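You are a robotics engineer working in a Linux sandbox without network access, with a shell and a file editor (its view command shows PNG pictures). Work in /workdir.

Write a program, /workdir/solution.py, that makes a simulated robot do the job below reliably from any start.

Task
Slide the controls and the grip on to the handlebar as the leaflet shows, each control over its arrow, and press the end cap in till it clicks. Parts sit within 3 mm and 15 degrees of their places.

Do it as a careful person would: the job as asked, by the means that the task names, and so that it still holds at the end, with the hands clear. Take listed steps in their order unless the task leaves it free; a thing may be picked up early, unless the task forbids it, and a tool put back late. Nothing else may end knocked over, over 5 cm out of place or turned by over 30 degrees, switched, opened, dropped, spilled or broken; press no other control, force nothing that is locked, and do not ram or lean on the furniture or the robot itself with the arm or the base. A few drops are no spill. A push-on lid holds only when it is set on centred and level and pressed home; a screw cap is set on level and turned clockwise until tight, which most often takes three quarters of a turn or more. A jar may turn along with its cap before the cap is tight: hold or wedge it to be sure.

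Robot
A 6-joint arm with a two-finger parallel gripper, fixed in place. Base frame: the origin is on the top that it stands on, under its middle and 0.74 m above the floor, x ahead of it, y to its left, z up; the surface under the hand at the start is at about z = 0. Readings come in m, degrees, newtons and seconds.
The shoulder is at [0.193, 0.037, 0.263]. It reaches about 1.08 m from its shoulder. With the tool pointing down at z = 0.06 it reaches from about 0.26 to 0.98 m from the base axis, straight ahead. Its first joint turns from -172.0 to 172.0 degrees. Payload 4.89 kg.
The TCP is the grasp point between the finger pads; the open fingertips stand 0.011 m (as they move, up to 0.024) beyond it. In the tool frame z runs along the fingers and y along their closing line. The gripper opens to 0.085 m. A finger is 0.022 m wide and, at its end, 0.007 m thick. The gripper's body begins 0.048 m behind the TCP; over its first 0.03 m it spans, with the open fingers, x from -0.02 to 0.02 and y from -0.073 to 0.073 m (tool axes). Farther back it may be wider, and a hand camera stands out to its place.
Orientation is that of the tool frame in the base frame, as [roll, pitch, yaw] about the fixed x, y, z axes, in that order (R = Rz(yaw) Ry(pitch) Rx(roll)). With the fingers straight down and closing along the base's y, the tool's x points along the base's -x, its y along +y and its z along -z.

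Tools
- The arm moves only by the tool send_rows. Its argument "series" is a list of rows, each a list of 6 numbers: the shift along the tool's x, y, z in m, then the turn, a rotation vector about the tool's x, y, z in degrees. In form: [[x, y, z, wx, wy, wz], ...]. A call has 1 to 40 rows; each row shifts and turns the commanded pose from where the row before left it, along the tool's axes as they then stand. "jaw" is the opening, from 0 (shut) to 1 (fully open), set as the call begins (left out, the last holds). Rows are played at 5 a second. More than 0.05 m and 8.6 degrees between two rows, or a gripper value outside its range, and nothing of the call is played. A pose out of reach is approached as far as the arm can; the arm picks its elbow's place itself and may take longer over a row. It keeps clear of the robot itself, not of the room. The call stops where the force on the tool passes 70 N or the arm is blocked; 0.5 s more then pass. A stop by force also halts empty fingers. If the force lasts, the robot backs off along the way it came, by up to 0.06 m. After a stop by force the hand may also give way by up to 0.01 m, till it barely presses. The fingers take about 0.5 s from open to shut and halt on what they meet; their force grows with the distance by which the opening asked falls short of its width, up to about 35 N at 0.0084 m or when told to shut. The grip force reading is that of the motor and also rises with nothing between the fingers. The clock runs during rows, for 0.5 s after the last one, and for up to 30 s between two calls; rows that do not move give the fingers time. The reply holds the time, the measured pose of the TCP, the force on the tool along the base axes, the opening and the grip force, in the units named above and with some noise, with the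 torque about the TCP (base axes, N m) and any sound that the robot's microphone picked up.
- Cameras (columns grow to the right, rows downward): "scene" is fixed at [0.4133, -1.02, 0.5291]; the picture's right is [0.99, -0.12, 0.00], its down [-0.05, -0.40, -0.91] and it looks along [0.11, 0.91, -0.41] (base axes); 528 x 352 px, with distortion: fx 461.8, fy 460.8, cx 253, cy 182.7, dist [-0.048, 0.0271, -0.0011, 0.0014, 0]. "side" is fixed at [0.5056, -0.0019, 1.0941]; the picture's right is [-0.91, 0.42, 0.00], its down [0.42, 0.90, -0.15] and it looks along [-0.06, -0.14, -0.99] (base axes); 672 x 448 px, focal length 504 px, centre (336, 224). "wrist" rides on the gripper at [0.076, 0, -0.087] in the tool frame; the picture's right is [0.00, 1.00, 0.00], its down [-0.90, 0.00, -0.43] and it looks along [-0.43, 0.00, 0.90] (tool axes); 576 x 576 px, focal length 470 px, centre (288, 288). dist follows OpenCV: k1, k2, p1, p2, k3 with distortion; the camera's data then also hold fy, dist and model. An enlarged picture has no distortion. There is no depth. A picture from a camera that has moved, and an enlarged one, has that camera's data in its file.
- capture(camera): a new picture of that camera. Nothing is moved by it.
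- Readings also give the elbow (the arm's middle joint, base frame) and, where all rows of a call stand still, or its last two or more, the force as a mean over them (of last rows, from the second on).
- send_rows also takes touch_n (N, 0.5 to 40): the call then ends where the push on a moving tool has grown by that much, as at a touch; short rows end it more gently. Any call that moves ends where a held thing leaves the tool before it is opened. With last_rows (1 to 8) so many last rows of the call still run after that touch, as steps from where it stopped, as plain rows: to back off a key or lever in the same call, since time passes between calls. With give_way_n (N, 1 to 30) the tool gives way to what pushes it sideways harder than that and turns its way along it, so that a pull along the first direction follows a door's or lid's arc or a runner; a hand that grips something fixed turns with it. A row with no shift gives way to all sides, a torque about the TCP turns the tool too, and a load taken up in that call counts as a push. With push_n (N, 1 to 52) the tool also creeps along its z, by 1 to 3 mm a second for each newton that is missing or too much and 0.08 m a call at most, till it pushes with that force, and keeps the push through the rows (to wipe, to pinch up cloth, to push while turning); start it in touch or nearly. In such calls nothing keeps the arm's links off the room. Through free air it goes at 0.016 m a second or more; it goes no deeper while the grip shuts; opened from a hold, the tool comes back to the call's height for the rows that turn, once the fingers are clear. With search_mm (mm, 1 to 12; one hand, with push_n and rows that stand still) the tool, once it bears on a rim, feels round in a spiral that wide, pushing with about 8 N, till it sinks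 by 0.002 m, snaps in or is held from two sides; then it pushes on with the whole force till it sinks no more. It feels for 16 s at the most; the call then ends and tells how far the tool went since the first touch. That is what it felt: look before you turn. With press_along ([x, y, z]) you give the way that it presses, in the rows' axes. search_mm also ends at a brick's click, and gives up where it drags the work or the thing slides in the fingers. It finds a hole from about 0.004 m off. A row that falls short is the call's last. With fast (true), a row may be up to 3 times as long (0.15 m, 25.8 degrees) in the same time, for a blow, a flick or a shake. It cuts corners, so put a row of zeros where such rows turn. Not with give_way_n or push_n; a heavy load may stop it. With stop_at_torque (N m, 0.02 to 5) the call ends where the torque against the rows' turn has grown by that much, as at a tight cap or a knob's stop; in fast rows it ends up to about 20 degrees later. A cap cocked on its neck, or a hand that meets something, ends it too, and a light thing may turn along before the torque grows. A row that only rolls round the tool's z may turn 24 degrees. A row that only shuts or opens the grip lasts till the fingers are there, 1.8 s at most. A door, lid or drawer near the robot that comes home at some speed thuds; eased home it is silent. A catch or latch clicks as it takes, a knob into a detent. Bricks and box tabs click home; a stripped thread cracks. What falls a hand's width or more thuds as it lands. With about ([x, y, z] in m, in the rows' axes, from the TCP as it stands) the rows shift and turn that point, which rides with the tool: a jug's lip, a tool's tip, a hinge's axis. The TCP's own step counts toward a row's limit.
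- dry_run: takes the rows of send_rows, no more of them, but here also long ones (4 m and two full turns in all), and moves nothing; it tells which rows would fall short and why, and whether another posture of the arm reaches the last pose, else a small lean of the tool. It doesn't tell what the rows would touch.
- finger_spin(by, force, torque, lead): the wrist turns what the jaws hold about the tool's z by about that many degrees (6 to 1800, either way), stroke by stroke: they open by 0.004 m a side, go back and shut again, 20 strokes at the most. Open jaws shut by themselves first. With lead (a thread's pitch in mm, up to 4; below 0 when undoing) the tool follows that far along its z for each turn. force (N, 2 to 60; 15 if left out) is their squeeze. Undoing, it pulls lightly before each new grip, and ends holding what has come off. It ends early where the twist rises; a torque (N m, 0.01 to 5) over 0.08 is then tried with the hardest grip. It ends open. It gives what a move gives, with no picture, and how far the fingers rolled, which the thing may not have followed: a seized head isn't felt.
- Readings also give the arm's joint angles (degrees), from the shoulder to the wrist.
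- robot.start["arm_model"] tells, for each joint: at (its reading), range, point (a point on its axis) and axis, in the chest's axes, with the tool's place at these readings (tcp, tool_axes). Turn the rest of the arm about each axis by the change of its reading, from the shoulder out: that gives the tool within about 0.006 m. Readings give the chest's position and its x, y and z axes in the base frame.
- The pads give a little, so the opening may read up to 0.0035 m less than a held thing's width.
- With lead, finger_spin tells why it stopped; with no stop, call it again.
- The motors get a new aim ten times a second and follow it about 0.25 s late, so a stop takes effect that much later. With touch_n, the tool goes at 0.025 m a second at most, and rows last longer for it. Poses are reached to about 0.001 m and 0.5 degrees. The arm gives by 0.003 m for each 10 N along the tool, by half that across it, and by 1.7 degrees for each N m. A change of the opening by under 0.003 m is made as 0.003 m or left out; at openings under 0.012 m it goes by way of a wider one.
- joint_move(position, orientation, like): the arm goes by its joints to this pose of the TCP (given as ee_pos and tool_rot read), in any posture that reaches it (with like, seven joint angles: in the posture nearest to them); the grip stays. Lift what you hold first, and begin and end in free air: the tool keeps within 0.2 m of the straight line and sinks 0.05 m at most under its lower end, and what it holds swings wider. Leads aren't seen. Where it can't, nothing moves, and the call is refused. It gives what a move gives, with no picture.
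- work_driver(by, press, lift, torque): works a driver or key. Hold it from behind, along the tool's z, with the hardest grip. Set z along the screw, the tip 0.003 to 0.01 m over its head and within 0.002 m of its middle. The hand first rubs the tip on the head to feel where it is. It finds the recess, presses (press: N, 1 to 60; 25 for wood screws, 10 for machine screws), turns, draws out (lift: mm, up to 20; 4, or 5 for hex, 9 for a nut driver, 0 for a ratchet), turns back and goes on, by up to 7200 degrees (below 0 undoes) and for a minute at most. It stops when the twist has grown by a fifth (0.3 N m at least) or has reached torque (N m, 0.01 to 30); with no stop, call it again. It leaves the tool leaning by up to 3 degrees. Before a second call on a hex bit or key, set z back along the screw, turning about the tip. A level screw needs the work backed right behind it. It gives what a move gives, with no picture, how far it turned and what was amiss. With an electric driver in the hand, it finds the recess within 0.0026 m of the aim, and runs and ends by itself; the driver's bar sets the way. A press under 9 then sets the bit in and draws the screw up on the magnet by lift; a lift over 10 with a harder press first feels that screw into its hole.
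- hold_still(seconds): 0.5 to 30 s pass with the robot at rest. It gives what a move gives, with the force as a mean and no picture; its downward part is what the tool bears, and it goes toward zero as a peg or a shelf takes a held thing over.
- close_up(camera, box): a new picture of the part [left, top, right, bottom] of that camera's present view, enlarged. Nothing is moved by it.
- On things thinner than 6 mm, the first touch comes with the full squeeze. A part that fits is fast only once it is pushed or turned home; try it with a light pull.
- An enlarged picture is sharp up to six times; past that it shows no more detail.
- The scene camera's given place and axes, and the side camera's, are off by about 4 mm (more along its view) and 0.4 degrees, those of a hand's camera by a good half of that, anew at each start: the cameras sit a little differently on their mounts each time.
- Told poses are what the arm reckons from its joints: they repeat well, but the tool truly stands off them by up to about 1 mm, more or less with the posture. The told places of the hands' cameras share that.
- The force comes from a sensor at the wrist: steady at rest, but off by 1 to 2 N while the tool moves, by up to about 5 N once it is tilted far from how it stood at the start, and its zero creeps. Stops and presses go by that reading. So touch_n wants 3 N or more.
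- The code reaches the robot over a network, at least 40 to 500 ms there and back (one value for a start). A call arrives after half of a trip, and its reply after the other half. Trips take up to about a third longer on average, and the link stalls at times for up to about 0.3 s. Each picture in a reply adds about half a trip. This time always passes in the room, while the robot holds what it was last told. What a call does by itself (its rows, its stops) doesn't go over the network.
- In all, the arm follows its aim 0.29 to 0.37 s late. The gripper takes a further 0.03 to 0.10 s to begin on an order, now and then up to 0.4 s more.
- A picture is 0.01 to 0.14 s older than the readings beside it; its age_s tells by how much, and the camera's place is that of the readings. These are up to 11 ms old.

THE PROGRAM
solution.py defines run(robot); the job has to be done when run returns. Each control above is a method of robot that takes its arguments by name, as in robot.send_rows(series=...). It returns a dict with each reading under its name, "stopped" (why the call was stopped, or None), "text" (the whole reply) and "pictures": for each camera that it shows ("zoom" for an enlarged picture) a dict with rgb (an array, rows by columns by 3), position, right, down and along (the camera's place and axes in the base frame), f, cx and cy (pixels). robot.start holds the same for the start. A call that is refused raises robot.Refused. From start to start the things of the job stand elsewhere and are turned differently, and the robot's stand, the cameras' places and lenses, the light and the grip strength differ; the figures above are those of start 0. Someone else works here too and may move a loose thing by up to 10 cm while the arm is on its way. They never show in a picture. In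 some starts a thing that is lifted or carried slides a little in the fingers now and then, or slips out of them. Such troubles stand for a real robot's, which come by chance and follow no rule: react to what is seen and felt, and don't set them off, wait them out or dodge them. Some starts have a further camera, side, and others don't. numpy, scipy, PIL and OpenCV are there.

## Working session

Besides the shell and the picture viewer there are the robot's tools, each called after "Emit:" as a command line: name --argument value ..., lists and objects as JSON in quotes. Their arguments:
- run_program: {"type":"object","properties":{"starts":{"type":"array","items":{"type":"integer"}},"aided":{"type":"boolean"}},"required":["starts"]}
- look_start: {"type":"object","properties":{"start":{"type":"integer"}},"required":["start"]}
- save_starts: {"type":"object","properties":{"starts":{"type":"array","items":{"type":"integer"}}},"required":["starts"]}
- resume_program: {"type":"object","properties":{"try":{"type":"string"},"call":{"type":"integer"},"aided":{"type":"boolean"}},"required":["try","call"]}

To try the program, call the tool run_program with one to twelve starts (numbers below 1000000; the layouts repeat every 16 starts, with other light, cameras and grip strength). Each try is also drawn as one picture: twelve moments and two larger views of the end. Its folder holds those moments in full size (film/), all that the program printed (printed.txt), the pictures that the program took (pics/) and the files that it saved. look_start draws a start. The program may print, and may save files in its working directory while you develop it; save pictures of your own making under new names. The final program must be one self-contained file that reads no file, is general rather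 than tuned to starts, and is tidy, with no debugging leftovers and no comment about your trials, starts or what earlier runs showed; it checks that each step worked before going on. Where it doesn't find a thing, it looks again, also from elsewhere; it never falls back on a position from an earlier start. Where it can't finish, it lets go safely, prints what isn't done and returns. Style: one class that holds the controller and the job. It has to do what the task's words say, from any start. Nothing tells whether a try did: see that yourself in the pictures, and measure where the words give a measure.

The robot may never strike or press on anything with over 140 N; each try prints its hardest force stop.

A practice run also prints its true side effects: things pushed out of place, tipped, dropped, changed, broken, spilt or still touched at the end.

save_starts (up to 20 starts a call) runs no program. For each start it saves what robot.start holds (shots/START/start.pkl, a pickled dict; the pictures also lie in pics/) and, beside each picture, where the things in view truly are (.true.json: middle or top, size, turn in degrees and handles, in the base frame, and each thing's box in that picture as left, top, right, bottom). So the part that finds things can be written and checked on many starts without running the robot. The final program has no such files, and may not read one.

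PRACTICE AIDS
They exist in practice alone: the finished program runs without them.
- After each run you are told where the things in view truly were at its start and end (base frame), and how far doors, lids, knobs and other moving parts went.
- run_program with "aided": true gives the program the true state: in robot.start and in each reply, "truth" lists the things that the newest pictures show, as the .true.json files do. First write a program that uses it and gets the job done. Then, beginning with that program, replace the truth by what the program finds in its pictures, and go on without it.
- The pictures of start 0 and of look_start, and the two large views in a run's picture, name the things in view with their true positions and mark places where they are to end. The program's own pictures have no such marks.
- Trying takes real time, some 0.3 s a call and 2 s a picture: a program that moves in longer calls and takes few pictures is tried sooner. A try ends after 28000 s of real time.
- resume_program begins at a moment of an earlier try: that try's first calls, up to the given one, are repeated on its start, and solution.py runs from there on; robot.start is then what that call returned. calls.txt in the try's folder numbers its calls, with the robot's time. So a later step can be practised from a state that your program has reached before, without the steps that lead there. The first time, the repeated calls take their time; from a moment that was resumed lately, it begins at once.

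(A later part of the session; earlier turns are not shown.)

```bash
cd /workdir; cat src/a_geom.py src/b_vision.py
```

```text
"""Fit the handlebar kit: display, bell, brake lever, throttle, collar, grip and end cap.

Poses are 4x4 matrices in metres; shapes are written in millimetres.  A part's frame has its
origin in the middle of its bore's lower end, z along the bore and x towards its body.  The
stand's frame lies on the table under the bar, with x along the THROTTLE arrow.
"""
import collections
import functools
import heapq
import itertools
from types import SimpleNamespace

import cv2
import numpy as np
from numpy.linalg import inv, norm
from scipy.optimize import minimize
from scipy.spatial import ConvexHull, cKDTree
from scipy.spatial.transform import Rotation

MM = 0.001
UP = np.array([0.0, 0.0, 1.0])


# ------------------------------------------------------------------------------------ poses

def frame(origin=(0, 0, 0), axes=np.eye(3)):
    pose = np.eye(4)
    pose[:3, :3], pose[:3, 3] = axes, origin
    return pose


def turn(x=0.0, y=0.0, z=0.0):
    """The pose turned by this rotation vector, in degrees."""
    return frame(axes=cv2.Rodrigues(np.radians([x, y, z], dtype=float))[0])


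def twist(step):
    """The pose of a shift (m) and a rotation vector (degrees), as in a row."""
    return frame(step[:3]) @ turn(*step[3:6])


def step_between(start, end):
    """The shift and the rotation vector from one pose to another, in the first one's axes."""
    change = inv(start) @ end
    return np.r_[change[:3, 3], Rotation.from_matrix(change[:3, :3]).as_rotvec(degrees=True)]


def apply(pose, points):
    return np.asarray(points) @ pose[:3, :3].T + pose[:3, 3]


def raised(pose, height):
    return frame(height * UP) @ pose


def heading(vector):
    return np.degrees(np.arctan2(vector[1], vector[0]))


def angle(a, b):
    return np.degrees(np.arccos(np.clip(np.dot(a, b) / (norm(a) * norm(b)), -1, 1)))


def swing(a, b):
    """The shortest turn that takes direction a to direction b."""
    axis = np.cross(a, b)
    return turn(*angle(a, b) * (axis / norm(axis) if norm(axis) > 1e-9 else np.array([0, 1, 0])))


def hand_axes(azimuth, lean):
    """A hand with its camera towards the azimuth and its body leaning away from that side."""
    return turn(z=azimuth) @ turn(x=180) @ turn(y=lean)


# ----------------------------------------------------------------------------------- shapes

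PLAIN, BLACK, YELLOW, BROWN, RED, BLUE, GREEN, GREY = range(8)
FAMILY = np.array([PLAIN, BLACK, RED, RED, RED, BLUE, GREEN, GREY])


def block(x, y, z, colour, bevel=0.0):
    """A box with rounded edges, as a list of one convex piece."""
    ball = np.array([d for d in itertools.product((-1, 0, 1), repeat=3) if any(d)], float)
    ball *= bevel / norm(ball, axis=1, keepdims=True)
    core = itertools.product(*[(low + bevel, high - bevel) for low, high in (x, y, z)])
    return [(np.concatenate([corner + ball for corner in core]), colour)]


def circle(radius, z, count=32):
    around = np.linspace(0, 2 * np.pi, count + 1)
    return np.c_[radius * np.cos(around), radius * np.sin(around), np.full(count + 1, z)]


def lathe(profile, colour, place=np.eye(4)):
    """A convex body of revolution from (radius, height) pairs."""
    return [(apply(place, np.concatenate([circle(r, z) for r, z in profile])), colour)]


def tube(inner, outer, height, colour, base=0.0, bevel=0.0):
    wall = [(inner, 0), (inner, height), (outer, bevel), (outer, height - bevel), (outer - bevel, 0),
            (outer - bevel, height)]
    rims = np.array([circle(r, base + z) for r, z in wall])
    return [(rims[:, k:k + 2].reshape(-1, 3), colour) for k in range(rims.shape[1] - 1)]


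def strip(path, half_x, half_y, colour):
    """A bent bar along (x, z) points."""
    cuts = [[(x + a, b, z) for a in (-half_x, half_x) for b in (-half_y, half_y)] for x, z in path]
    return [(np.array(low + high, float), colour) for low, high in zip(cuts, cuts[1:])]


def solid(*groups, spacing=2.5):
    """Join convex pieces into a shape with corners for drawing and skin points for touching."""
    corners, colours, skin = [], [], []
    for points, colour in itertools.chain(*groups):
        points = np.unique(np.round(points, 3), axis=0)
        hull = ConvexHull(points)
        corners.append(points[hull.vertices] * MM)
        colours.append(colour)
        for a, b, c in points[hull.simplices]:
            n = int(max(norm(b - a), norm(c - a), norm(c - b)) / spacing) + 1
            i, j = np.triu_indices(n + 1)
            skin.append(a + np.outer(i / n, b - a) + np.outer(1 - j / n, c - a))
    skin = np.concatenate(skin)
    skin = skin[np.unique(np.round(skin / spacing), axis=0, return_index=True)[1]] * MM
    ends = np.cumsum([0] + [len(c) for c in corners])
    coloured = np.concatenate([c for c, colour in zip(corners, colours) if colour != GREY] or corners)
    return SimpleNamespace(
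        corners=np.concatenate(corners), spans=list(zip(ends, ends[1:])), colours=colours,
        centres=np.array([c.mean(0) for c in corners]), skin=skin,
        middle=(coloured.min(0) + coloured.max(0)) / 2, radius=norm(np.ptp(coloured, axis=0)) / 2)


def squashed(shape, share):
    """The shape as it looks when it is pressed to this share of its width along y."""
    return SimpleNamespace(**{**vars(shape), "corners": shape.corners * (1, share, 1)})


def clamp(height):
    """The clamp ring that three of the controls share, with its screw lug."""
    return tube(11.4, 15.4, height, BLACK) + block((-21.3, -14), (-4.85, 4.85), (0.9, height - 0.9), BLACK, 1)


def arrow(azimuth, colour):
    """One quarter of the stand's label: an arrow and the dark border beyond it."""
    z = (22, 22.1)
    flat = [(x, y, level) for x, y in ((25.4, -15.2), (25.4, 15.2), (46.75, 0)) for level in z]
    pieces = [(np.array(flat), colour)] + block((70.4, 72), (-72, 72), z, BLACK) + block((72, 73), (-73, 73), z, GREY)
    return [(apply(turn(z=azimuth), points), shade) for points, shade in pieces]


BLADE = [(49, 20), (55, 30), (56.5, 40), (55.3, 50), (53.3, 60), (52, 78), (53, 90), (55.5, 100), (63, 122), (64, 129)]
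SHAPES = {
    "display": solid(clamp(20), block((14.2, 25), (-15.5, 15.5), (0, 19.7), BLACK, 1.5),
                     block((22.7, 35.8), (-20.85, 20.85), (0, 34), BLACK, 2.8)),
    "bell": solid(clamp(14), block((14.5, 32), (-6.8, 6.8), (0, 9.4), BLACK, 1.5),
                  lathe([(11.3, 0), (11.3, 9)], BLACK, frame((39.9, 0, 0))),
                  lathe([(16.75, 9.1), (16.75, 11), (13.9, 20.5), (2, 25.2)], YELLOW, frame((39.9, 0, 0)))),
    "lever": solid(clamp(20), block((14.5, 55.4), (-7.55, 7.55), (0, 19.8), BLACK, 1.5),
                   lathe([(4.7, 7), (4.7, 19.6)], YELLOW, frame((27.9, 0, 10.4)) @ turn(x=-90)),
                   strip(BLADE, 4.6, 5.5, GREY)),
    "throttle": solid(tube(11.4, 19.35, 22, BLACK), block((18, 33), (-5.8, 5.8), (0, 20.2), BLACK, 1.5),
                      block((31.2, 49.7), (-10.8, 10.8), (0, 20.5), BLUE, 3.6)),
    "collar": solid(tube(11.4, 17.4, 10, RED, bevel=0.7)),
    "grip": solid(lathe([(16.3, 0), (16.3, 5)], BROWN), lathe([(15.6, 5), (15.6, 84)], BROWN),
                  lathe([(16.3, 84), (16.3, 90)], BROWN),
                  lathe([(11.4, -0.02), (11.4, 0)], BLACK), lathe([(11.4, 90), (11.4, 90.02)], BLACK)),
    "cap": solid(lathe([(7, 0), (8.3, 3), (8.3, 14)], RED), lathe([(15.95, 14), (15.95, 21.8), (14, 24)], RED)),
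}
# The polished walls of the red parts mirror what is round them, so close views go by their faces alone.
FACES = {
    **SHAPES,
    "collar": solid(tube(11.4, 17.2, 0.1, RED), tube(11.4, 17.4, 9.2, GREY, 0.4), tube(11.4, 17.2, 0.1, RED, 9.9)),
    "cap": solid(lathe([(7, 0), (8.3, 3), (8.3, 14)], RED), lathe([(15.95, 14), (15.95, 14.1)], RED),
                 lathe([(15.95, 14.1), (15.95, 21.8)], GREY), lathe([(15.95, 21.8), (14, 24)], RED)),
}
# The rims round their top faces, as (radius, height), the sharper one first.
RIMS = {"collar": [(11.5, 10), (17.35, 9.8)], "cap": [(14, 24), (16, 22)]}
ARROWS = {BLUE: 0, BLACK: 90, YELLOW: 180, GREEN: 270}
BAR = solid(lathe([(21, 22), (21, 49)], GREY), lathe([(11.1, 49), (11.1, 226)], GREY))
LABEL = solid(*[arrow(azimuth, colour) for colour, azimuth in ARROWS.items()], spacing=50)
BORE = solid(lathe([(8.9, 225.95), (8.9, 226)], BLACK))
LABEL_TOP = 22 * MM
BAR_TOP = 226 * MM
ROUND = ("collar", "grip", "cap")
MARK = {"display": BLACK, "bell": YELLOW, "lever": BLACK, "throttle": BLUE,
        "collar": RED, "grip": BROWN, "cap": RED}
# The ways a part can lie, each as the direction of its own frame that is then on top.
RESTS = {
    "display": [(0, 0, 1), (-1, 0, 0), (0.2, 1, 0), (0.2, -1, 0), (0.33, 0, -1), (1, 0, 0)],
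    "bell": [(0, 0, 1), (0.17, 0, -1), (0, 1, -0.27), (0, -1, -0.27), (-0.1, 1, 0.6), (-0.1, -1, 0.6)],
    "lever": [(0, 0, 1), (-0.1, 1, 0), (0, -1, -0.13), (-0.42, -1, 0), (-1, 0, 0.15), (1, 0, -0.73)],
    "throttle": [(0, 0, 1), (0, 0, -1), (-0.17, 1, 0), (-0.17, -1, 0), (-1, 0, 0)],
    "collar": [(0, 0, 1), (1, 0, 0)],
    "grip": [(0, 0, 1), (1, 0, 0)],
    "cap": [(0, 0, 1), (0, 0, -1), (1, 0, 0), (1, 0, 0.67)],
}
# Set down on its ring's edge like this, a part tips over on to its foot.
TIPPING = (1, 0, 0.4)


# ----------------------------------------------------------------------------------- vision

def make_view(picture, white=None, distance=0.5):
    """Sort a picture's pixels by colour.  distance is roughly how far off the things are."""
    rgb = cv2.GaussianBlur(picture["rgb"].astype(np.float32), (0, 0), 0.7)
    if white is None:
        white = np.percentile(rgb.reshape(-1, 3), 80, axis=0)
    rgb *= (np.mean(white) / white).astype(np.float32)
    hue, saturation, value = cv2.split(cv2.cvtColor(rgb, cv2.COLOR_RGB2HSV))
    small = cv2.resize(value, None, fx=1 / 8, fy=1 / 8, interpolation=cv2.INTER_AREA)
    span = int(0.05 * picture["f"] / distance / 8) | 1
    light = cv2.blur(cv2.morphologyEx(small, cv2.MORPH_CLOSE, np.ones((span, span))), (span, span))
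    light = cv2.resize(np.maximum(light, 0.55 * np.percentile(small, 85)), value.shape[::-1])
    vivid = (saturation > 0.36) & (saturation * value > 0.1 * light)
    labels = np.select(
        [vivid & ((hue < 13) | (hue > 335)), vivid & (hue < 33), vivid & (hue < 65) & (saturation > 0.45),
         vivid & (hue > 95) & (hue < 175), vivid & (hue > 190) & (hue < 250), value < 0.36 * light],
        [RED, BROWN, YELLOW, GREEN, BLUE, BLACK], PLAIN).astype(np.uint8)
    red, green, blue = cv2.split(rgb)
    warm = (red - blue) / (red + blue + 0.1 * light)
    ruddy = (red - green) / (red + green + 0.1 * light)
    signals = {BLACK: -np.minimum(value / light, 0.8) / 0.5, YELLOW: warm / 0.45, BROWN: warm / 0.3,
               BLUE: -warm / 0.45, RED: ruddy / 0.5, GREEN: -ruddy / 0.3}
    axes = np.c_[picture["right"], picture["down"], picture["along"]]
    return SimpleNamespace(
        pose=frame(picture["position"], axes), f=picture["f"], raw=picture["rgb"], labels=labels, signals=signals,
        centre=np.array([picture["cx"], picture["cy"]]) - 0.5, hidden=np.zeros_like(labels),
        behind=np.zeros_like(labels))


def project(view, points):
    """Pixels and depths of points of the base frame."""
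    local = (np.asarray(points) - view.pose[:3, 3]) @ view.pose[:3, :3]
    depth = np.maximum(local[..., 2], 0.005)
    return view.centre + view.f * local[..., :2] / depth[..., None], depth


def on_level(view, pixel, height):
    """The point at this height that the pixel shows."""
    ray = view.pose[:3, :3] @ np.r_[(pixel - view.centre) / view.f, 1]
    return view.pose[:3, 3] + ray * (height - view.pose[2, 3]) / min(ray[2], -0.05)


def sample(image, pixels, outside=0):
    grid = np.asarray(pixels, np.float32).reshape(len(pixels), -1, 2)
    blend = cv2.INTER_NEAREST if image.dtype == np.uint8 else cv2.INTER_LINEAR
    return cv2.remap(image, grid, None, blend, borderValue=outside).reshape(np.shape(pixels)[:-1] + image.shape[2:])


def draw(shape, pose, view, size=None):
    """The shape's colours as the view would show them, and each piece's outline as corner numbers."""
    canvas = np.zeros(size or view.labels.shape, np.uint8)
    pixels = project(view, apply(pose, shape.corners))[0].astype(np.float32)
    fine = np.round(pixels * 16).astype(np.int32)
    outlines = {}
    for k in np.argsort(-norm(apply(pose, shape.centres) - view.pose[:3, 3], axis=1)):
        first, last = shape.spans[k]
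        outlines[k] = first + cv2.convexHull(pixels[first:last], returnPoints=False)[:, 0]
        cv2.fillConvexPoly(canvas, fine[outlines[k]], shape.colours[k], shift=4)
    return canvas, outlines


def grown(mask, pixels):
    width = 2 * max(1, int(round(pixels))) + 1
    return cv2.dilate((mask > 0).astype(np.uint8), np.ones((width, width), np.uint8))


def edge_matches(shape, pose, view, reach):
    """Points of the shape's outline, their normals and the picture's edges within reach of them."""
    canvas, outlines = draw(shape, pose, view)
    pixels, depth = project(view, apply(pose, shape.corners))
    scale = view.f / np.median(depth)
    a = np.concatenate(list(outlines.values()))
    b = np.concatenate([np.roll(o, -1) for o in outlines.values()])
    colours = np.concatenate([np.full(len(o), shape.colours[k]) for k, o in outlines.items()])
    along = pixels[b] - pixels[a]
    length = norm(along, axis=1) + 1e-9
    marks = np.r_[0, np.cumsum(length)]
    spots = np.arange(0.5, marks[-1], max(2.0, 1.2 * MM * scale))
    side = np.searchsorted(marks, spots) - 1
    share = ((spots - marks[side]) / length[side])[:, None]
    points = shape.corners[a[side]] * (1 - share) + shape.corners[b[side]] * share
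    normals = along[side][:, ::-1] * [1, -1] / length[side, None]
    at = project(view, apply(pose, points))[0]
    colours = colours[side]
    outside = sample(canvas, at + 2.2 * normals, GREY)
    keep = (outside != colours) & (outside != GREY) & (sample(canvas, at - normals) == colours)
    keep &= (sample(view.hidden, at, 1) == 0) & (colours != GREY)
    keep &= FAMILY[sample(view.behind, at + 2.2 * normals)] != FAMILY[colours]
    points, normals, at, colours = points[keep], normals[keep], at[keep], colours[keep]
    found, strength = at.copy(), np.zeros(len(at))
    pitch = max(1.0, reach * scale / 30)
    half = int(np.ceil(max(reach * scale / pitch, 2))) + 3
    offsets = np.arange(-half, half + 1) * pitch
    for colour in set(colours):
        rows = np.flatnonzero(colours == colour)
        lines = at[rows, None] + offsets[:, None] * normals[rows, None]
        profile = sample(view.signals[colour], lines, np.nan)
        drop = np.nan_to_num(profile[:, :-4] + profile[:, 1:-3] - profile[:, 3:-1] - profile[:, 4:]) / 2
        drop *= sample(view.hidden, lines[:, 2:-2], 1) == 0
        nearness = 1 - 0.5 * (offsets[2:-2] / offsets[-1]) ** 2
        peak = 1 + np.argmax((drop * nearness)[:, 1:-1], axis=1)
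        before, top, after = (drop[np.arange(len(rows)), peak + k] for k in (-1, 0, 1))
        between = np.clip((after - before) / np.maximum(4 * top - 2 * before - 2 * after, 1e-6), -1, 1)
        found[rows] += (offsets[peak + 2] + between * pitch)[:, None] * normals[rows]
        strength[rows] = np.clip((top - 0.12) / 0.3, 0, 1)
    return SimpleNamespace(points=points, normals=normals, found=found, strength=strength, scale=scale)


def refine(shape, pose, views, play, reaches=(6, 4, 2.5, 1.5, 1, 0.7), axes=np.eye(3), lens=False):
    """Fit the shape's outline to the views' edges.

    play is how far the pose may be off (mm and degrees, along the axes) and reaches how far
    each round looks (mm).  With lens, the camera's error on its mount is fitted too.  Gives the
    pose, the share of the outline that lies on an edge, and the camera's error.
    """
    play = np.r_[play, [2, 2, 2, 0.3, 0.3, 0.3] * lens] * np.tile([MM] * 3 + [1] * 3, 1 + lens)
    guess = np.zeros(len(play))
    pivot = frame(apply(pose, shape.middle), axes)

    def state(x):
        fix = twist(x[6:] * play[6:]) if lens else np.eye(4)
        return pivot @ twist(x[:6] * play[:6]) @ inv(pivot) @ pose, fix

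    def gaps(x):
        placed, fix = state(x)
        return np.concatenate([
            np.sum(m.normals * (project(v, apply(v.pose @ inv(v.pose @ fix) @ placed, m.points))[0]
                                - m.found), axis=1) / m.scale for v, m in zip(views, matches)])

    for reach in np.array(reaches) * MM:
        placed, fix = state(guess)
        matches = [edge_matches(shape, v.pose @ inv(v.pose @ fix) @ placed, v, reach) for v in views]
        strength = np.concatenate([m.strength for m in matches])
        if strength.sum() < 12:
            return pose, 0.0, np.eye(4)
        for _ in range(3):
            gap = gaps(guess)
            slope = np.array([gaps(guess + d) - gap for d in 0.01 * np.eye(len(play))]).T / 0.01
            weight = strength / (1 + (gap / (0.35 * reach)) ** 2) / (0.6 * reach) ** 2
            guess -= np.linalg.solve(slope.T * weight @ slope + np.eye(len(play)), slope.T * weight @ gap + guess)
    near = np.maximum(0.5 * MM, np.concatenate([np.full(len(m.points), 1 / m.scale) for m in matches]))
    placed, fix = state(guess)
    return placed, float(np.mean((strength > 0.2) & (np.abs(gaps(guess)) < near))), fix


def fit_held(name, pose, view, opening):
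    """Fit the outline of a part that may have slid or tipped in the fingers: (pose, share)."""
    shape = squashed(FACES[name], opening / 0.032 if name == "grip" else 1)
    play = {"grip": (6, 1.5, 6, 4, 10, 4), "collar": (2, 1.5, 2, 0.6, 1, 1), "cap": (2, 1.5, 2, 0.6, 1, 1)}
    z = (inv(view.tool) @ pose)[:3, 2] * (1, 0, 1)
    z = z / norm(z) if norm(z) > 0.5 else UP
    axes = view.tool[:3, :3] @ np.c_[np.cross((0, 1, 0), z), (0, 1, 0), z]
    pivot, fits = frame(apply(view.tool, (0, 0, 0.013)), axes), []
    for slid, tipped in itertools.product((0, -0.007, 0.007), (0, -14, 14)):
        start = pivot @ frame(slid * UP) @ turn(y=tipped) @ inv(pivot) @ pose
        fit, share, _ = refine(shape, start, [view], play.get(name, (6, 1.5, 6, 0.6, 10, 8)),
                               (4, 2.5, 1.5, 1, 0.6, 0.4), axes)
        fits.append((fit, share - 0.12 * (name in ROUND and tipped != 0)))
        if fits[-1][1] > 0.8:
            break
    return max(fits, key=lambda fit: fit[1])


def fit_on_bar(name, start, views):
    """Fit a part that is on the bar, or perched on its end, to the views that have it in sight: (pose, share)."""
    shape = FACES[name]
    views = [view for view in views if showing(shape, start, view)[0] > 0.3]
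    if not views:
        return start, 0.0
    play = (6, 6, 3, 6, 6, 8) if start[2, 3] >= BAR_TOP else (0.7, 0.7, 5, 2, 2, 8)
    pose = refine(shape, start, views, play, (4, 2.5, 1.5, 1, 0.7))[0]
    return pose, np.mean([refine(shape, pose, [view], (0.3, 0.3, 0.3, 0.1, 0.1, 0.1), (1.5, 1, 0.7))[1] for view in views])


def fit_rims(rims, pose, view):
    """Slide and tip a part in the fingers till the rims of its top lie on edges of any kind: (pose, merit)."""
    pivot = frame(apply(pose, rims[0][1] * MM * UP), view.tool[:3, :3])
    image = cv2.GaussianBlur(np.log(view.raw.astype(np.float32) + 12), (0, 0), 1.2)
    right, down = cv2.Sobel(image, -1, 1, 0) / 8, cv2.Sobel(image, -1, 0, 1) / 8
    slopes = np.dstack([np.sum(a * b, axis=2) for a, b in ((right, right), (right, down), (down, down))])

    def placed(x, y, z, tip):
        return pivot @ frame(np.array([x, y, z]) * MM) @ turn(y=tip) @ inv(pivot) @ pose

    def merit(rim, shifts, tip):
        points = apply(placed(0, 0, 0, tip), circle(*rim, count=96) * MM)
        along = np.diff(project(view, points[::2])[0], axis=0)
        u, v = (along / norm(along, axis=1, keepdims=True)).T
        pixels = project(view, points[1::2] + MM * shifts[:, None] @ pivot[:3, :3].T)[0]
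        edge = np.sqrt(np.maximum(np.sum(sample(slopes, pixels) * np.c_[v * v, -2 * u * v, u * u], axis=2), 0))
        edge = np.where(sample(view.hidden, pixels, 1), 0.02, edge)
        return np.mean(edge / (edge + 0.04), axis=1) - 0.002 * norm(shifts, axis=1) - 0.002 * abs(tip)

    def both(shifts, tip, second):
        return (1 - second) * merit(rims[0], shifts, tip) + second * merit(rims[1], shifts, tip)

    grid = np.array(list(itertools.product(np.linspace(-8, 8, 41), np.linspace(-1.6, 1.6, 9), np.linspace(-9, 9, 13))))
    starts = [np.r_[grid[np.argmax(both(grid, tip, 0.4))], tip] for tip in range(-16, 17, 4)]
    fits = [minimize(lambda x: -both(x[None, :3], x[3], 0.2)[0], start, method="Nelder-Mead", options={
        "initial_simplex": start + np.eye(5, 4) * (0.3, 0.2, 0.6, 1.5), "xatol": 0.03}) for start in starts]
    best = min(fits, key=lambda fit: fit.fun)
    return placed(*best.x), -best.fun


def find_label(view):
    """The best match of the stand's coloured arrows in a view: its merit and the stand's pose."""
    cell = 2.5 * MM
    x, y = np.meshgrid(*[np.arange(-1.0, 1.0, cell)] * 2)
    labels = sample(view.labels, project(view, np.dstack([x, y, np.full_like(x, LABEL_TOP)]))[0])
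    spots = {}
    for colour, weight in ((GREEN, 0.6), (BLUE, 0.3), (YELLOW, 0.3)):
        mask = (labels == colour).astype(np.float32)
        spots[colour] = weight * np.maximum(cv2.blur(mask, (5, 5)) - 1.5 * cv2.blur(mask, (23, 23)), 0)
    best = (0.0, np.eye(4))
    for yaw in range(0, 360, 5):
        offsets = {c: np.round(turn(z=yaw + ARROWS[c])[:2, 0] * 31 * MM / cell).astype(int) for c in spots}
        merit = sum(np.roll(spots[c], -offsets[c], (1, 0)) for c in spots)
        at = np.unravel_index(np.argmax(merit), merit.shape)
        if merit[at] > best[0]:
            best = (float(merit[at]), frame((x[at], y[at], 0)) @ turn(z=yaw))
    return best


def agreement(canvas, labels, hidden):
    """How well a drawn shape covers pixels of its colours and no others, at each place in a window."""
    size = np.sqrt(np.count_nonzero(canvas))
    filled = cv2.morphologyEx(grown(canvas, 0), cv2.MORPH_CLOSE, np.ones((int(size * 0.7) | 1,) * 2),
                              borderType=cv2.BORDER_CONSTANT, borderValue=0)
    rim = (grown(canvas, 0.2 * size) > 0) & (filled == 0)
    bore = (filled > 0) & (grown(canvas, 0) == 0)
    total, merit = 0.0, 0.0
    for colour in set(np.unique(canvas)) - {PLAIN, GREY}:
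        weight = 1.0 if colour == BLACK else 2.0
        want = canvas == colour
        total += weight * want.sum()
        kernel = weight * (want - 0.8 * (rim | (bore & (colour != BLACK))) - 0.8 * ((canvas > 0) & ~want
                                                                                 & (colour != BLACK)))
        seen = np.where(hidden > 0, 0.3, labels == colour)
        merit = merit + cv2.matchTemplate(seen.astype(np.float32), kernel.astype(np.float32), cv2.TM_CCORR)
    return merit / max(total, 1)


def best_near(shape, pose, view, slack):
    """Slide the shape, by about slack mm at most, to where it agrees best with the view: (merit, pose)."""
    middle = apply(pose, shape.middle)
    pixel, depth = project(view, middle)
    shrink, span = depth / view.f / (1.1 * MM), int(shape.radius / MM) + 12
    reach = np.arange(-span - slack, span + slack + 1) / shrink
    window = pixel + np.dstack(np.meshgrid(reach, reach))
    small = SimpleNamespace(pose=view.pose, f=view.f * shrink, centre=(view.centre - pixel) * shrink + span)
    canvas = draw(shape, pose, small, (2 * span + 1,) * 2)[0]
    _, merit, _, at = cv2.minMaxLoc(agreement(canvas, sample(view.labels, window), sample(view.hidden, window, 1)))
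    return merit, frame(on_level(view, pixel + (np.array(at) - slack) / shrink, middle[2]) - middle) @ pose


def find_part(name, view, place, level, rests):
    """Try the part in these ways of lying near a place: (merit, pose), best first."""
    shape, found = SHAPES[name], []
    for up in rests:
        height = apply(resting(shape, up, 0, place, level), shape.middle)[2]
        middle = on_level(view, project(view, place)[0], height)
        found += [best_near(shape, resting(shape, up, yaw, middle, level), view, 28)
                  for yaw in range(0, 360, 360 if name in ROUND and not any(up[:2]) else 15)]
    return sorted(found, key=lambda match: -match[0])


def resting(shape, up, yaw, place, level):
    """The shape lying with its own direction up on top, its middle over the place."""
    pose = turn(z=yaw) @ swing(up, UP)
    middle = apply(pose, shape.middle)
    lowest = apply(pose, shape.corners)[:, 2].min()
    return frame((place[0] - middle[0], place[1] - middle[1], level - lowest)) @ pose


def showing(shape, pose, view):
    """The share of the shape that the view has in sight, and the share of that in the right colours."""
    in_sight = np.mean(sample(view.hidden, project(view, apply(pose, shape.skin[::5]))[0], 1) == 0)
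    if in_sight < 0.1:
        return 0.0, 0.0
    canvas = draw(shape, pose, view)[0]
    open_to_view = (canvas != PLAIN) & (canvas != GREY) & (canvas != view.behind) & (view.hidden == 0)
    return in_sight, np.sum(open_to_view & (canvas == view.labels)) / max(1, open_to_view.sum())


def blobs(view, colour):
    """Where patches of this colour lie, taken to be at about a part's height."""
    mask = ((view.labels == colour) & (view.hidden == 0)).astype(np.uint8)
    thickness = cv2.distanceTransform(cv2.morphologyEx(mask, cv2.MORPH_CLOSE, np.ones((3, 3))), cv2.DIST_L2, 3)
    scale = view.f / view.pose[2, 3]
    weight = cv2.GaussianBlur(grown(thickness > 1.8 * MM * scale, 0).astype(np.float32), (0, 0), 0.012 * scale)
    places = []
    while len(places) < 14:
        _, most, _, at = cv2.minMaxLoc(weight)
        if most < 0.08:
            break
        places.append(on_level(view, np.array(at), 0.02))
        cv2.circle(weight, at, int(0.045 * scale), 0, -1)
    return places
```

```bash
cd /workdir; cat src/c_arm.py
```

```text
# ----------------------------------------------------------------------------- arm and hand

SHOULDER = np.array([0.06, 0.0, 0.263])
UPPER_ARM, FOREARM, WRIST_SIDE, WRIST_LINK, HAND_LENGTH = 0.425, 0.392, 0.134, 0.1, 0.242
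JOINT_RANGE = np.array([[-167, 167], [-92, 109], [14, 158], [-63, 270], [12, 168], [-171, 171]])
OPEN = 0.085
CAMERA_SLANT = 25.5


def arm_at(joints):
    """The tool's pose at these joint angles, and balls (x, y, z, radius) that cover the arm."""
    swivel, lift, bend, pitch, side, roll = np.radians(joints)
    out = np.array([np.cos(swivel), np.sin(swivel), 0])
    left = np.array([-out[1], out[0], 0])
    elbow = SHOULDER + UPPER_ARM * (np.sin(lift) * out + np.cos(lift) * UP)
    forward = np.sin(lift + bend) * out + np.cos(lift + bend) * UP
    wrist = elbow + FOREARM * forward
    slope = lift + bend - pitch
    link = np.cos(slope) * out - np.sin(slope) * UP
    normal = np.sin(slope) * out + np.cos(slope) * UP
    z = np.cos(side) * left - np.sin(side) * normal
    across = np.sin(side) * left + np.cos(side) * normal
    x = -np.cos(roll) * link + np.sin(roll) * across
    y = np.cos(roll) * across + np.sin(roll) * link
    knee = wrist + WRIST_SIDE * left
    palm = knee + WRIST_LINK * link
    limbs = [(elbow + 0.138 * left, (SHOULDER + elbow) / 2 + 0.138 * left, 0.058, 4),
             (elbow, wrist + 0.02 * forward, 0.059, 10), (wrist, knee, 0.062, 4),
             (knee - 0.02 * link, palm - 0.02 * z, 0.058, 4), (palm, palm + 0.11 * z, 0.048, 5)]
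    balls = np.concatenate([np.linspace([*a, r], [*b, r], n) for a, b, r, n in limbs])
    return frame(palm + HAND_LENGTH * z, np.c_[x, y, z]), balls


def joints_for(tool):
    """The joint angles, elbow up, that put the tool at this pose; None if it is out of reach."""
    x, z = tool[:3, 0], tool[:3, 2]
    palm = tool[:3, 3] - HAND_LENGTH * z - SHOULDER
    if norm(palm[:2]) < 0.2:
        return None
    swivel = np.arctan2(palm[1], palm[0]) - np.arcsin(WRIST_SIDE / norm(palm[:2]))
    out = np.array([np.cos(swivel), np.sin(swivel), 0])
    left = np.array([-out[1], out[0], 0])
    side = np.arccos(np.clip(z @ left, -1, 1))
    slope = np.arctan2(-z @ out, -z[2])
    link = np.cos(slope) * out - np.sin(slope) * UP
    roll = np.arctan2(-x @ np.cross(z, link), -x @ link)
    wrist = palm - WRIST_LINK * link
    cosine = ((wrist @ out) ** 2 + wrist[2] ** 2 - UPPER_ARM ** 2 - FOREARM ** 2) / (2 * UPPER_ARM * FOREARM)
    if abs(cosine) >= 1:
        return None
    bend = np.arccos(cosine)
    lift = np.arctan2(wrist @ out, wrist[2]) - np.arctan2(FOREARM * np.sin(bend), UPPER_ARM + FOREARM * cosine)
    joints = np.degrees([swivel, lift, bend, lift + bend - slope, side, roll])
    return joints if np.all((joints > JOINT_RANGE[:, 0]) & (joints < JOINT_RANGE[:, 1])) else None


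def fingertip(opening):
    """How far the fingertips stand beyond the TCP."""
    return (24 - 0.925 * (57.15 - np.sqrt(57.15 ** 2 - (opening / MM / 2 - 5) ** 2))) * MM


@functools.lru_cache(maxsize=None)
def hand_at(opening):
    """Boxes that cover the hand, points on them, and the fingers alone as points and as a shape."""
    gap, tip = opening / MM / 2, fingertip(opening) / MM
    finger = np.array([[(-11, 11), (gap, gap + 7), (tip - 37.5, tip)],
                       [(-10, 10), (gap + 7, gap + 14), (tip - 37.5, tip - 7)],
                       [(-15, 15), (gap + 2, gap + 26), (tip - 55, tip - 37.5)]])
    mirrored = finger.copy()
    mirrored[:, 1] = -finger[:, 1, ::-1]
    knuckle = 63 + gap / 4
    boxes = np.concatenate([finger, mirrored, [
        [(-20, 20), (-knuckle, knuckle), (-95, tip - 70)], [(-20, 20), (-gap - 34, gap + 34), (-60, tip - 55)],
        [(-38, 38), (-38, 38), (-130, -88)], [(-56, -30), (-19, 19), (-120, -80)],
        [(35, 65), (-8, 8), (-125, -98)], [(62, 90), (-16, 16), (-115, -80)], [(62, 100), (-16, 16), (-115, -92)]]])

    def edges(chosen, count):
        corners = np.array([list(itertools.product(*box)) for box in chosen]) * MM
        pairs = [(i, i | bit) for i in range(8) for bit in (1, 2, 4) if not i & bit]
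        return np.concatenate([np.linspace(corners[:, i], corners[:, j], count).reshape(-1, 3) for i, j in pairs])

    tips = np.unique(edges(boxes[[0, 1, 3, 4]], 5), axis=0)
    tips = tips[tips[:, 2] > (tip - 20) * MM]
    return SimpleNamespace(
        boxes=boxes * MM, tips=tips, points=np.r_[tips, np.unique(edges(boxes, 3), axis=0)],
        shape=solid(*[block(*box, GREY) for box in boxes[:8]], spacing=200))


def box_gaps(points, boxes):
    """Each point's distance from the nearest of the boxes, below zero inside one."""
    beyond = np.maximum(boxes[:, :, 0] - points[:, None], points[:, None] - boxes[:, :, 1])
    outside = np.sqrt(np.sum(np.maximum(beyond, 0) ** 2, axis=2))
    return np.min(outside + np.minimum(beyond.max(axis=2), 0), axis=1)


# Table, board, back wall and side wall in the kit's frame; the stand's plate in its own; the
# leaflet leaning behind the board; the robot's pedestal and mast in the base frame.
BENCH = np.array([[(-2, 2), (-2, 2), (-1, 0)], [(-0.3115, 0.3115), (-0.1315, 0.1115), (-1, 0.009)],
                  [(-2, 2), (0.33, 1), (0, 2)], [(0.6, 1), (-2, 2), (0, 2)], [(-1, -0.55), (-0.02, 1), (0, 0.13)]])
PLATE = np.array([[(-0.074, 0.074), (-0.074, 0.074), (-1, LABEL_TOP)]])
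LEAFLET = np.array([[(-0.55, -0.027), (0, 0.4), (-0.1, 0.335)]])
LEAFLET_POSE = frame((0, 0.128, 0)) @ turn(x=-34)
PEDESTAL = np.array([[(-0.12, 0.154), (-0.219, 0.125), (0.06, 0.103)], [(-0.115, 0.115), (-0.115, 0.115), (0, 0.06)],
                     [(-0.109, -0.059), (-0.198, -0.148), (0, 2)], [(-0.03, 0.15), (-0.09, 0.09), (0, 0.34)]])


# ----------------------------------------------------------------------------------- grasps

def pinch(centre, closing, width, *contact):
    """Two opposite places on a part: their middle, the closing line, and where the pads bear (mm)."""
    line = np.concatenate([np.linspace(a, b, 21) for a, b in zip(contact[::2], contact[1::2])])
    return SimpleNamespace(centre=np.array(centre) * MM, closing=np.array(closing, float),
                           width=width * MM, contact=line * MM)


def round_pinches(width, low, high, centre, azimuths=(0,)):
    return [pinch((0, 0, centre), turn(z=a)[:3, 1], width, (0, 0, low), (0, 0, high)) for a in azimuths]


def lengthwise(low, high, half_width, bottom, top):
    x, z = (low + high) / 2, (bottom + top) / 2
    return [pinch((x, 0, z), (1, 0, 0), high - low, (x, 0, bottom), (x, 0, top), (x, -half_width, z), (x, half_width, z))]


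def endwise(radius, height):
    z = height / 2
    return [pinch((0, 0, z), (0, 0, 1), height, (0, -radius, z), (0, radius, z), (-radius, 0, z), (radius, 0, z))]


ASKEW = (0, -20, 20, -38, 38)
PINCHES = {
    "display": [pinch((29.2, 0, 21), (0, 1, 0), 41.8, (26, 0, 3), (26, 0, 31), (32.5, 0, 3), (32.5, 0, 31))]
    + round_pinches(30.8, 0, 20, 10) + lengthwise(-21.3, 36.3, 4, 2, 18) + endwise(15, 20),
    "bell": round_pinches(30.8, 0, 14, 7, ASKEW) + lengthwise(-21.3, 56.6, 4, 2, 12) + endwise(15, 14)
    + [pinch((39.9, 0, 10), (0, 1, 0), 33.5, (39.9, 0, 7), (39.9, 0, 13))],
    "lever": round_pinches(30.8, 0, 20, 10, ASKEW) + lengthwise(-21.3, 55.4, 4, 2, 18) + endwise(15, 20)
    + [pinch((53, 0, 70), (1, 0, 0.04), 10.4, (53, -5, 58), (53, 5, 82))],
    "throttle": round_pinches(38.7, 0, 22, 11, ASKEW) + lengthwise(-19.35, 49.7, 7, 3, 18) + endwise(19, 22),
    "collar": round_pinches(34.8, 0, 10, 5) + endwise(17, 10),
    "grip": round_pinches(32.6, 0, 90, 76) + round_pinches(32, 0, 90, 45),
    "cap": round_pinches(32, 14, 22, 20) + round_pinches(16.6, 3, 14, 7),
}


@functools.lru_cache(maxsize=None)
def grasps(name):
    """(pinch, the tool's pose in the part's frame) for the ways in which the hand fits round a part."""
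    found = []
    for where in PINCHES[name]:
        y = where.closing / norm(where.closing)
        x = np.cross(y, -UP) / norm(y[:2]) if y[2] < 1 else np.array([1.0, 0, 0])
        hand = hand_at(round(where.width + 0.003, 4))
        for side, lean in itertools.product((0, 180), np.arange(-180, 180, 7.5)):
            if side and name in ROUND:
                continue
            tool = frame(where.centre, np.c_[x, y, np.cross(x, y)]) @ turn(z=side) @ turn(y=lean)
            tool = tool @ frame((0, 0, 0.0095 - fingertip(where.width)))
            if abs(lean) < 70 and y[2] < 1:
                lowest = 0.015 if name == "cap" else 0.002
                tool = raised(tool, max(0, lowest - apply(tool, hand.tips)[:, 2].min()))
            if box_gaps(apply(inv(tool), SHAPES[name].skin), hand.boxes).min() > 0.7 * MM:
                found.append((where, tool))
    return found


def bearing(where, tool):
    """How long a stretch of the part (mm) the pads bear on, with the tool at this pose on it."""
    x, _, z = apply(inv(tool), where.contact).T
    covered = where.contact[(np.abs(x) < 0.0105) & (z < fingertip(where.width) - 0.5 * MM) & (z > -0.014)]
    return norm(np.ptp(covered, axis=0)) / MM if len(covered) else 0.0


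def off_axis(where):
    """What it costs to hold a part by these places rather than close to its bore."""
    return 0.3 * (norm(where.centre[:2]) / MM + max(0, where.width / MM - 45))


def fit_for_bar(name, where, grasp):
    """Whether a grasp keeps the camera on top and in sight of the end that goes on to the bar."""
    if name == "grip":
        return grasp[2, 2] < -0.96 and where.centre[2] > 0.06
    return grasp[2, 2] < -0.3 and grasp[2, 0] > -0.01 and where.width < 0.045 and where.closing[2] < 1


def twins(name, pose):
    """The poses that can't be told from this one."""
    if name not in ROUND:
        return [pose]
    up = pose[2, :3]
    if norm(up[:2]) > 0.05:
        pose = pose @ turn(z=heading(up))
    ends = [pose]
    if name != "cap":
        ends.append(pose @ frame(2 * SHAPES[name].middle * UP) @ turn(y=180))
    return [end @ turn(z=yaw) for end in ends for yaw in range(0, 360, 30)]
```

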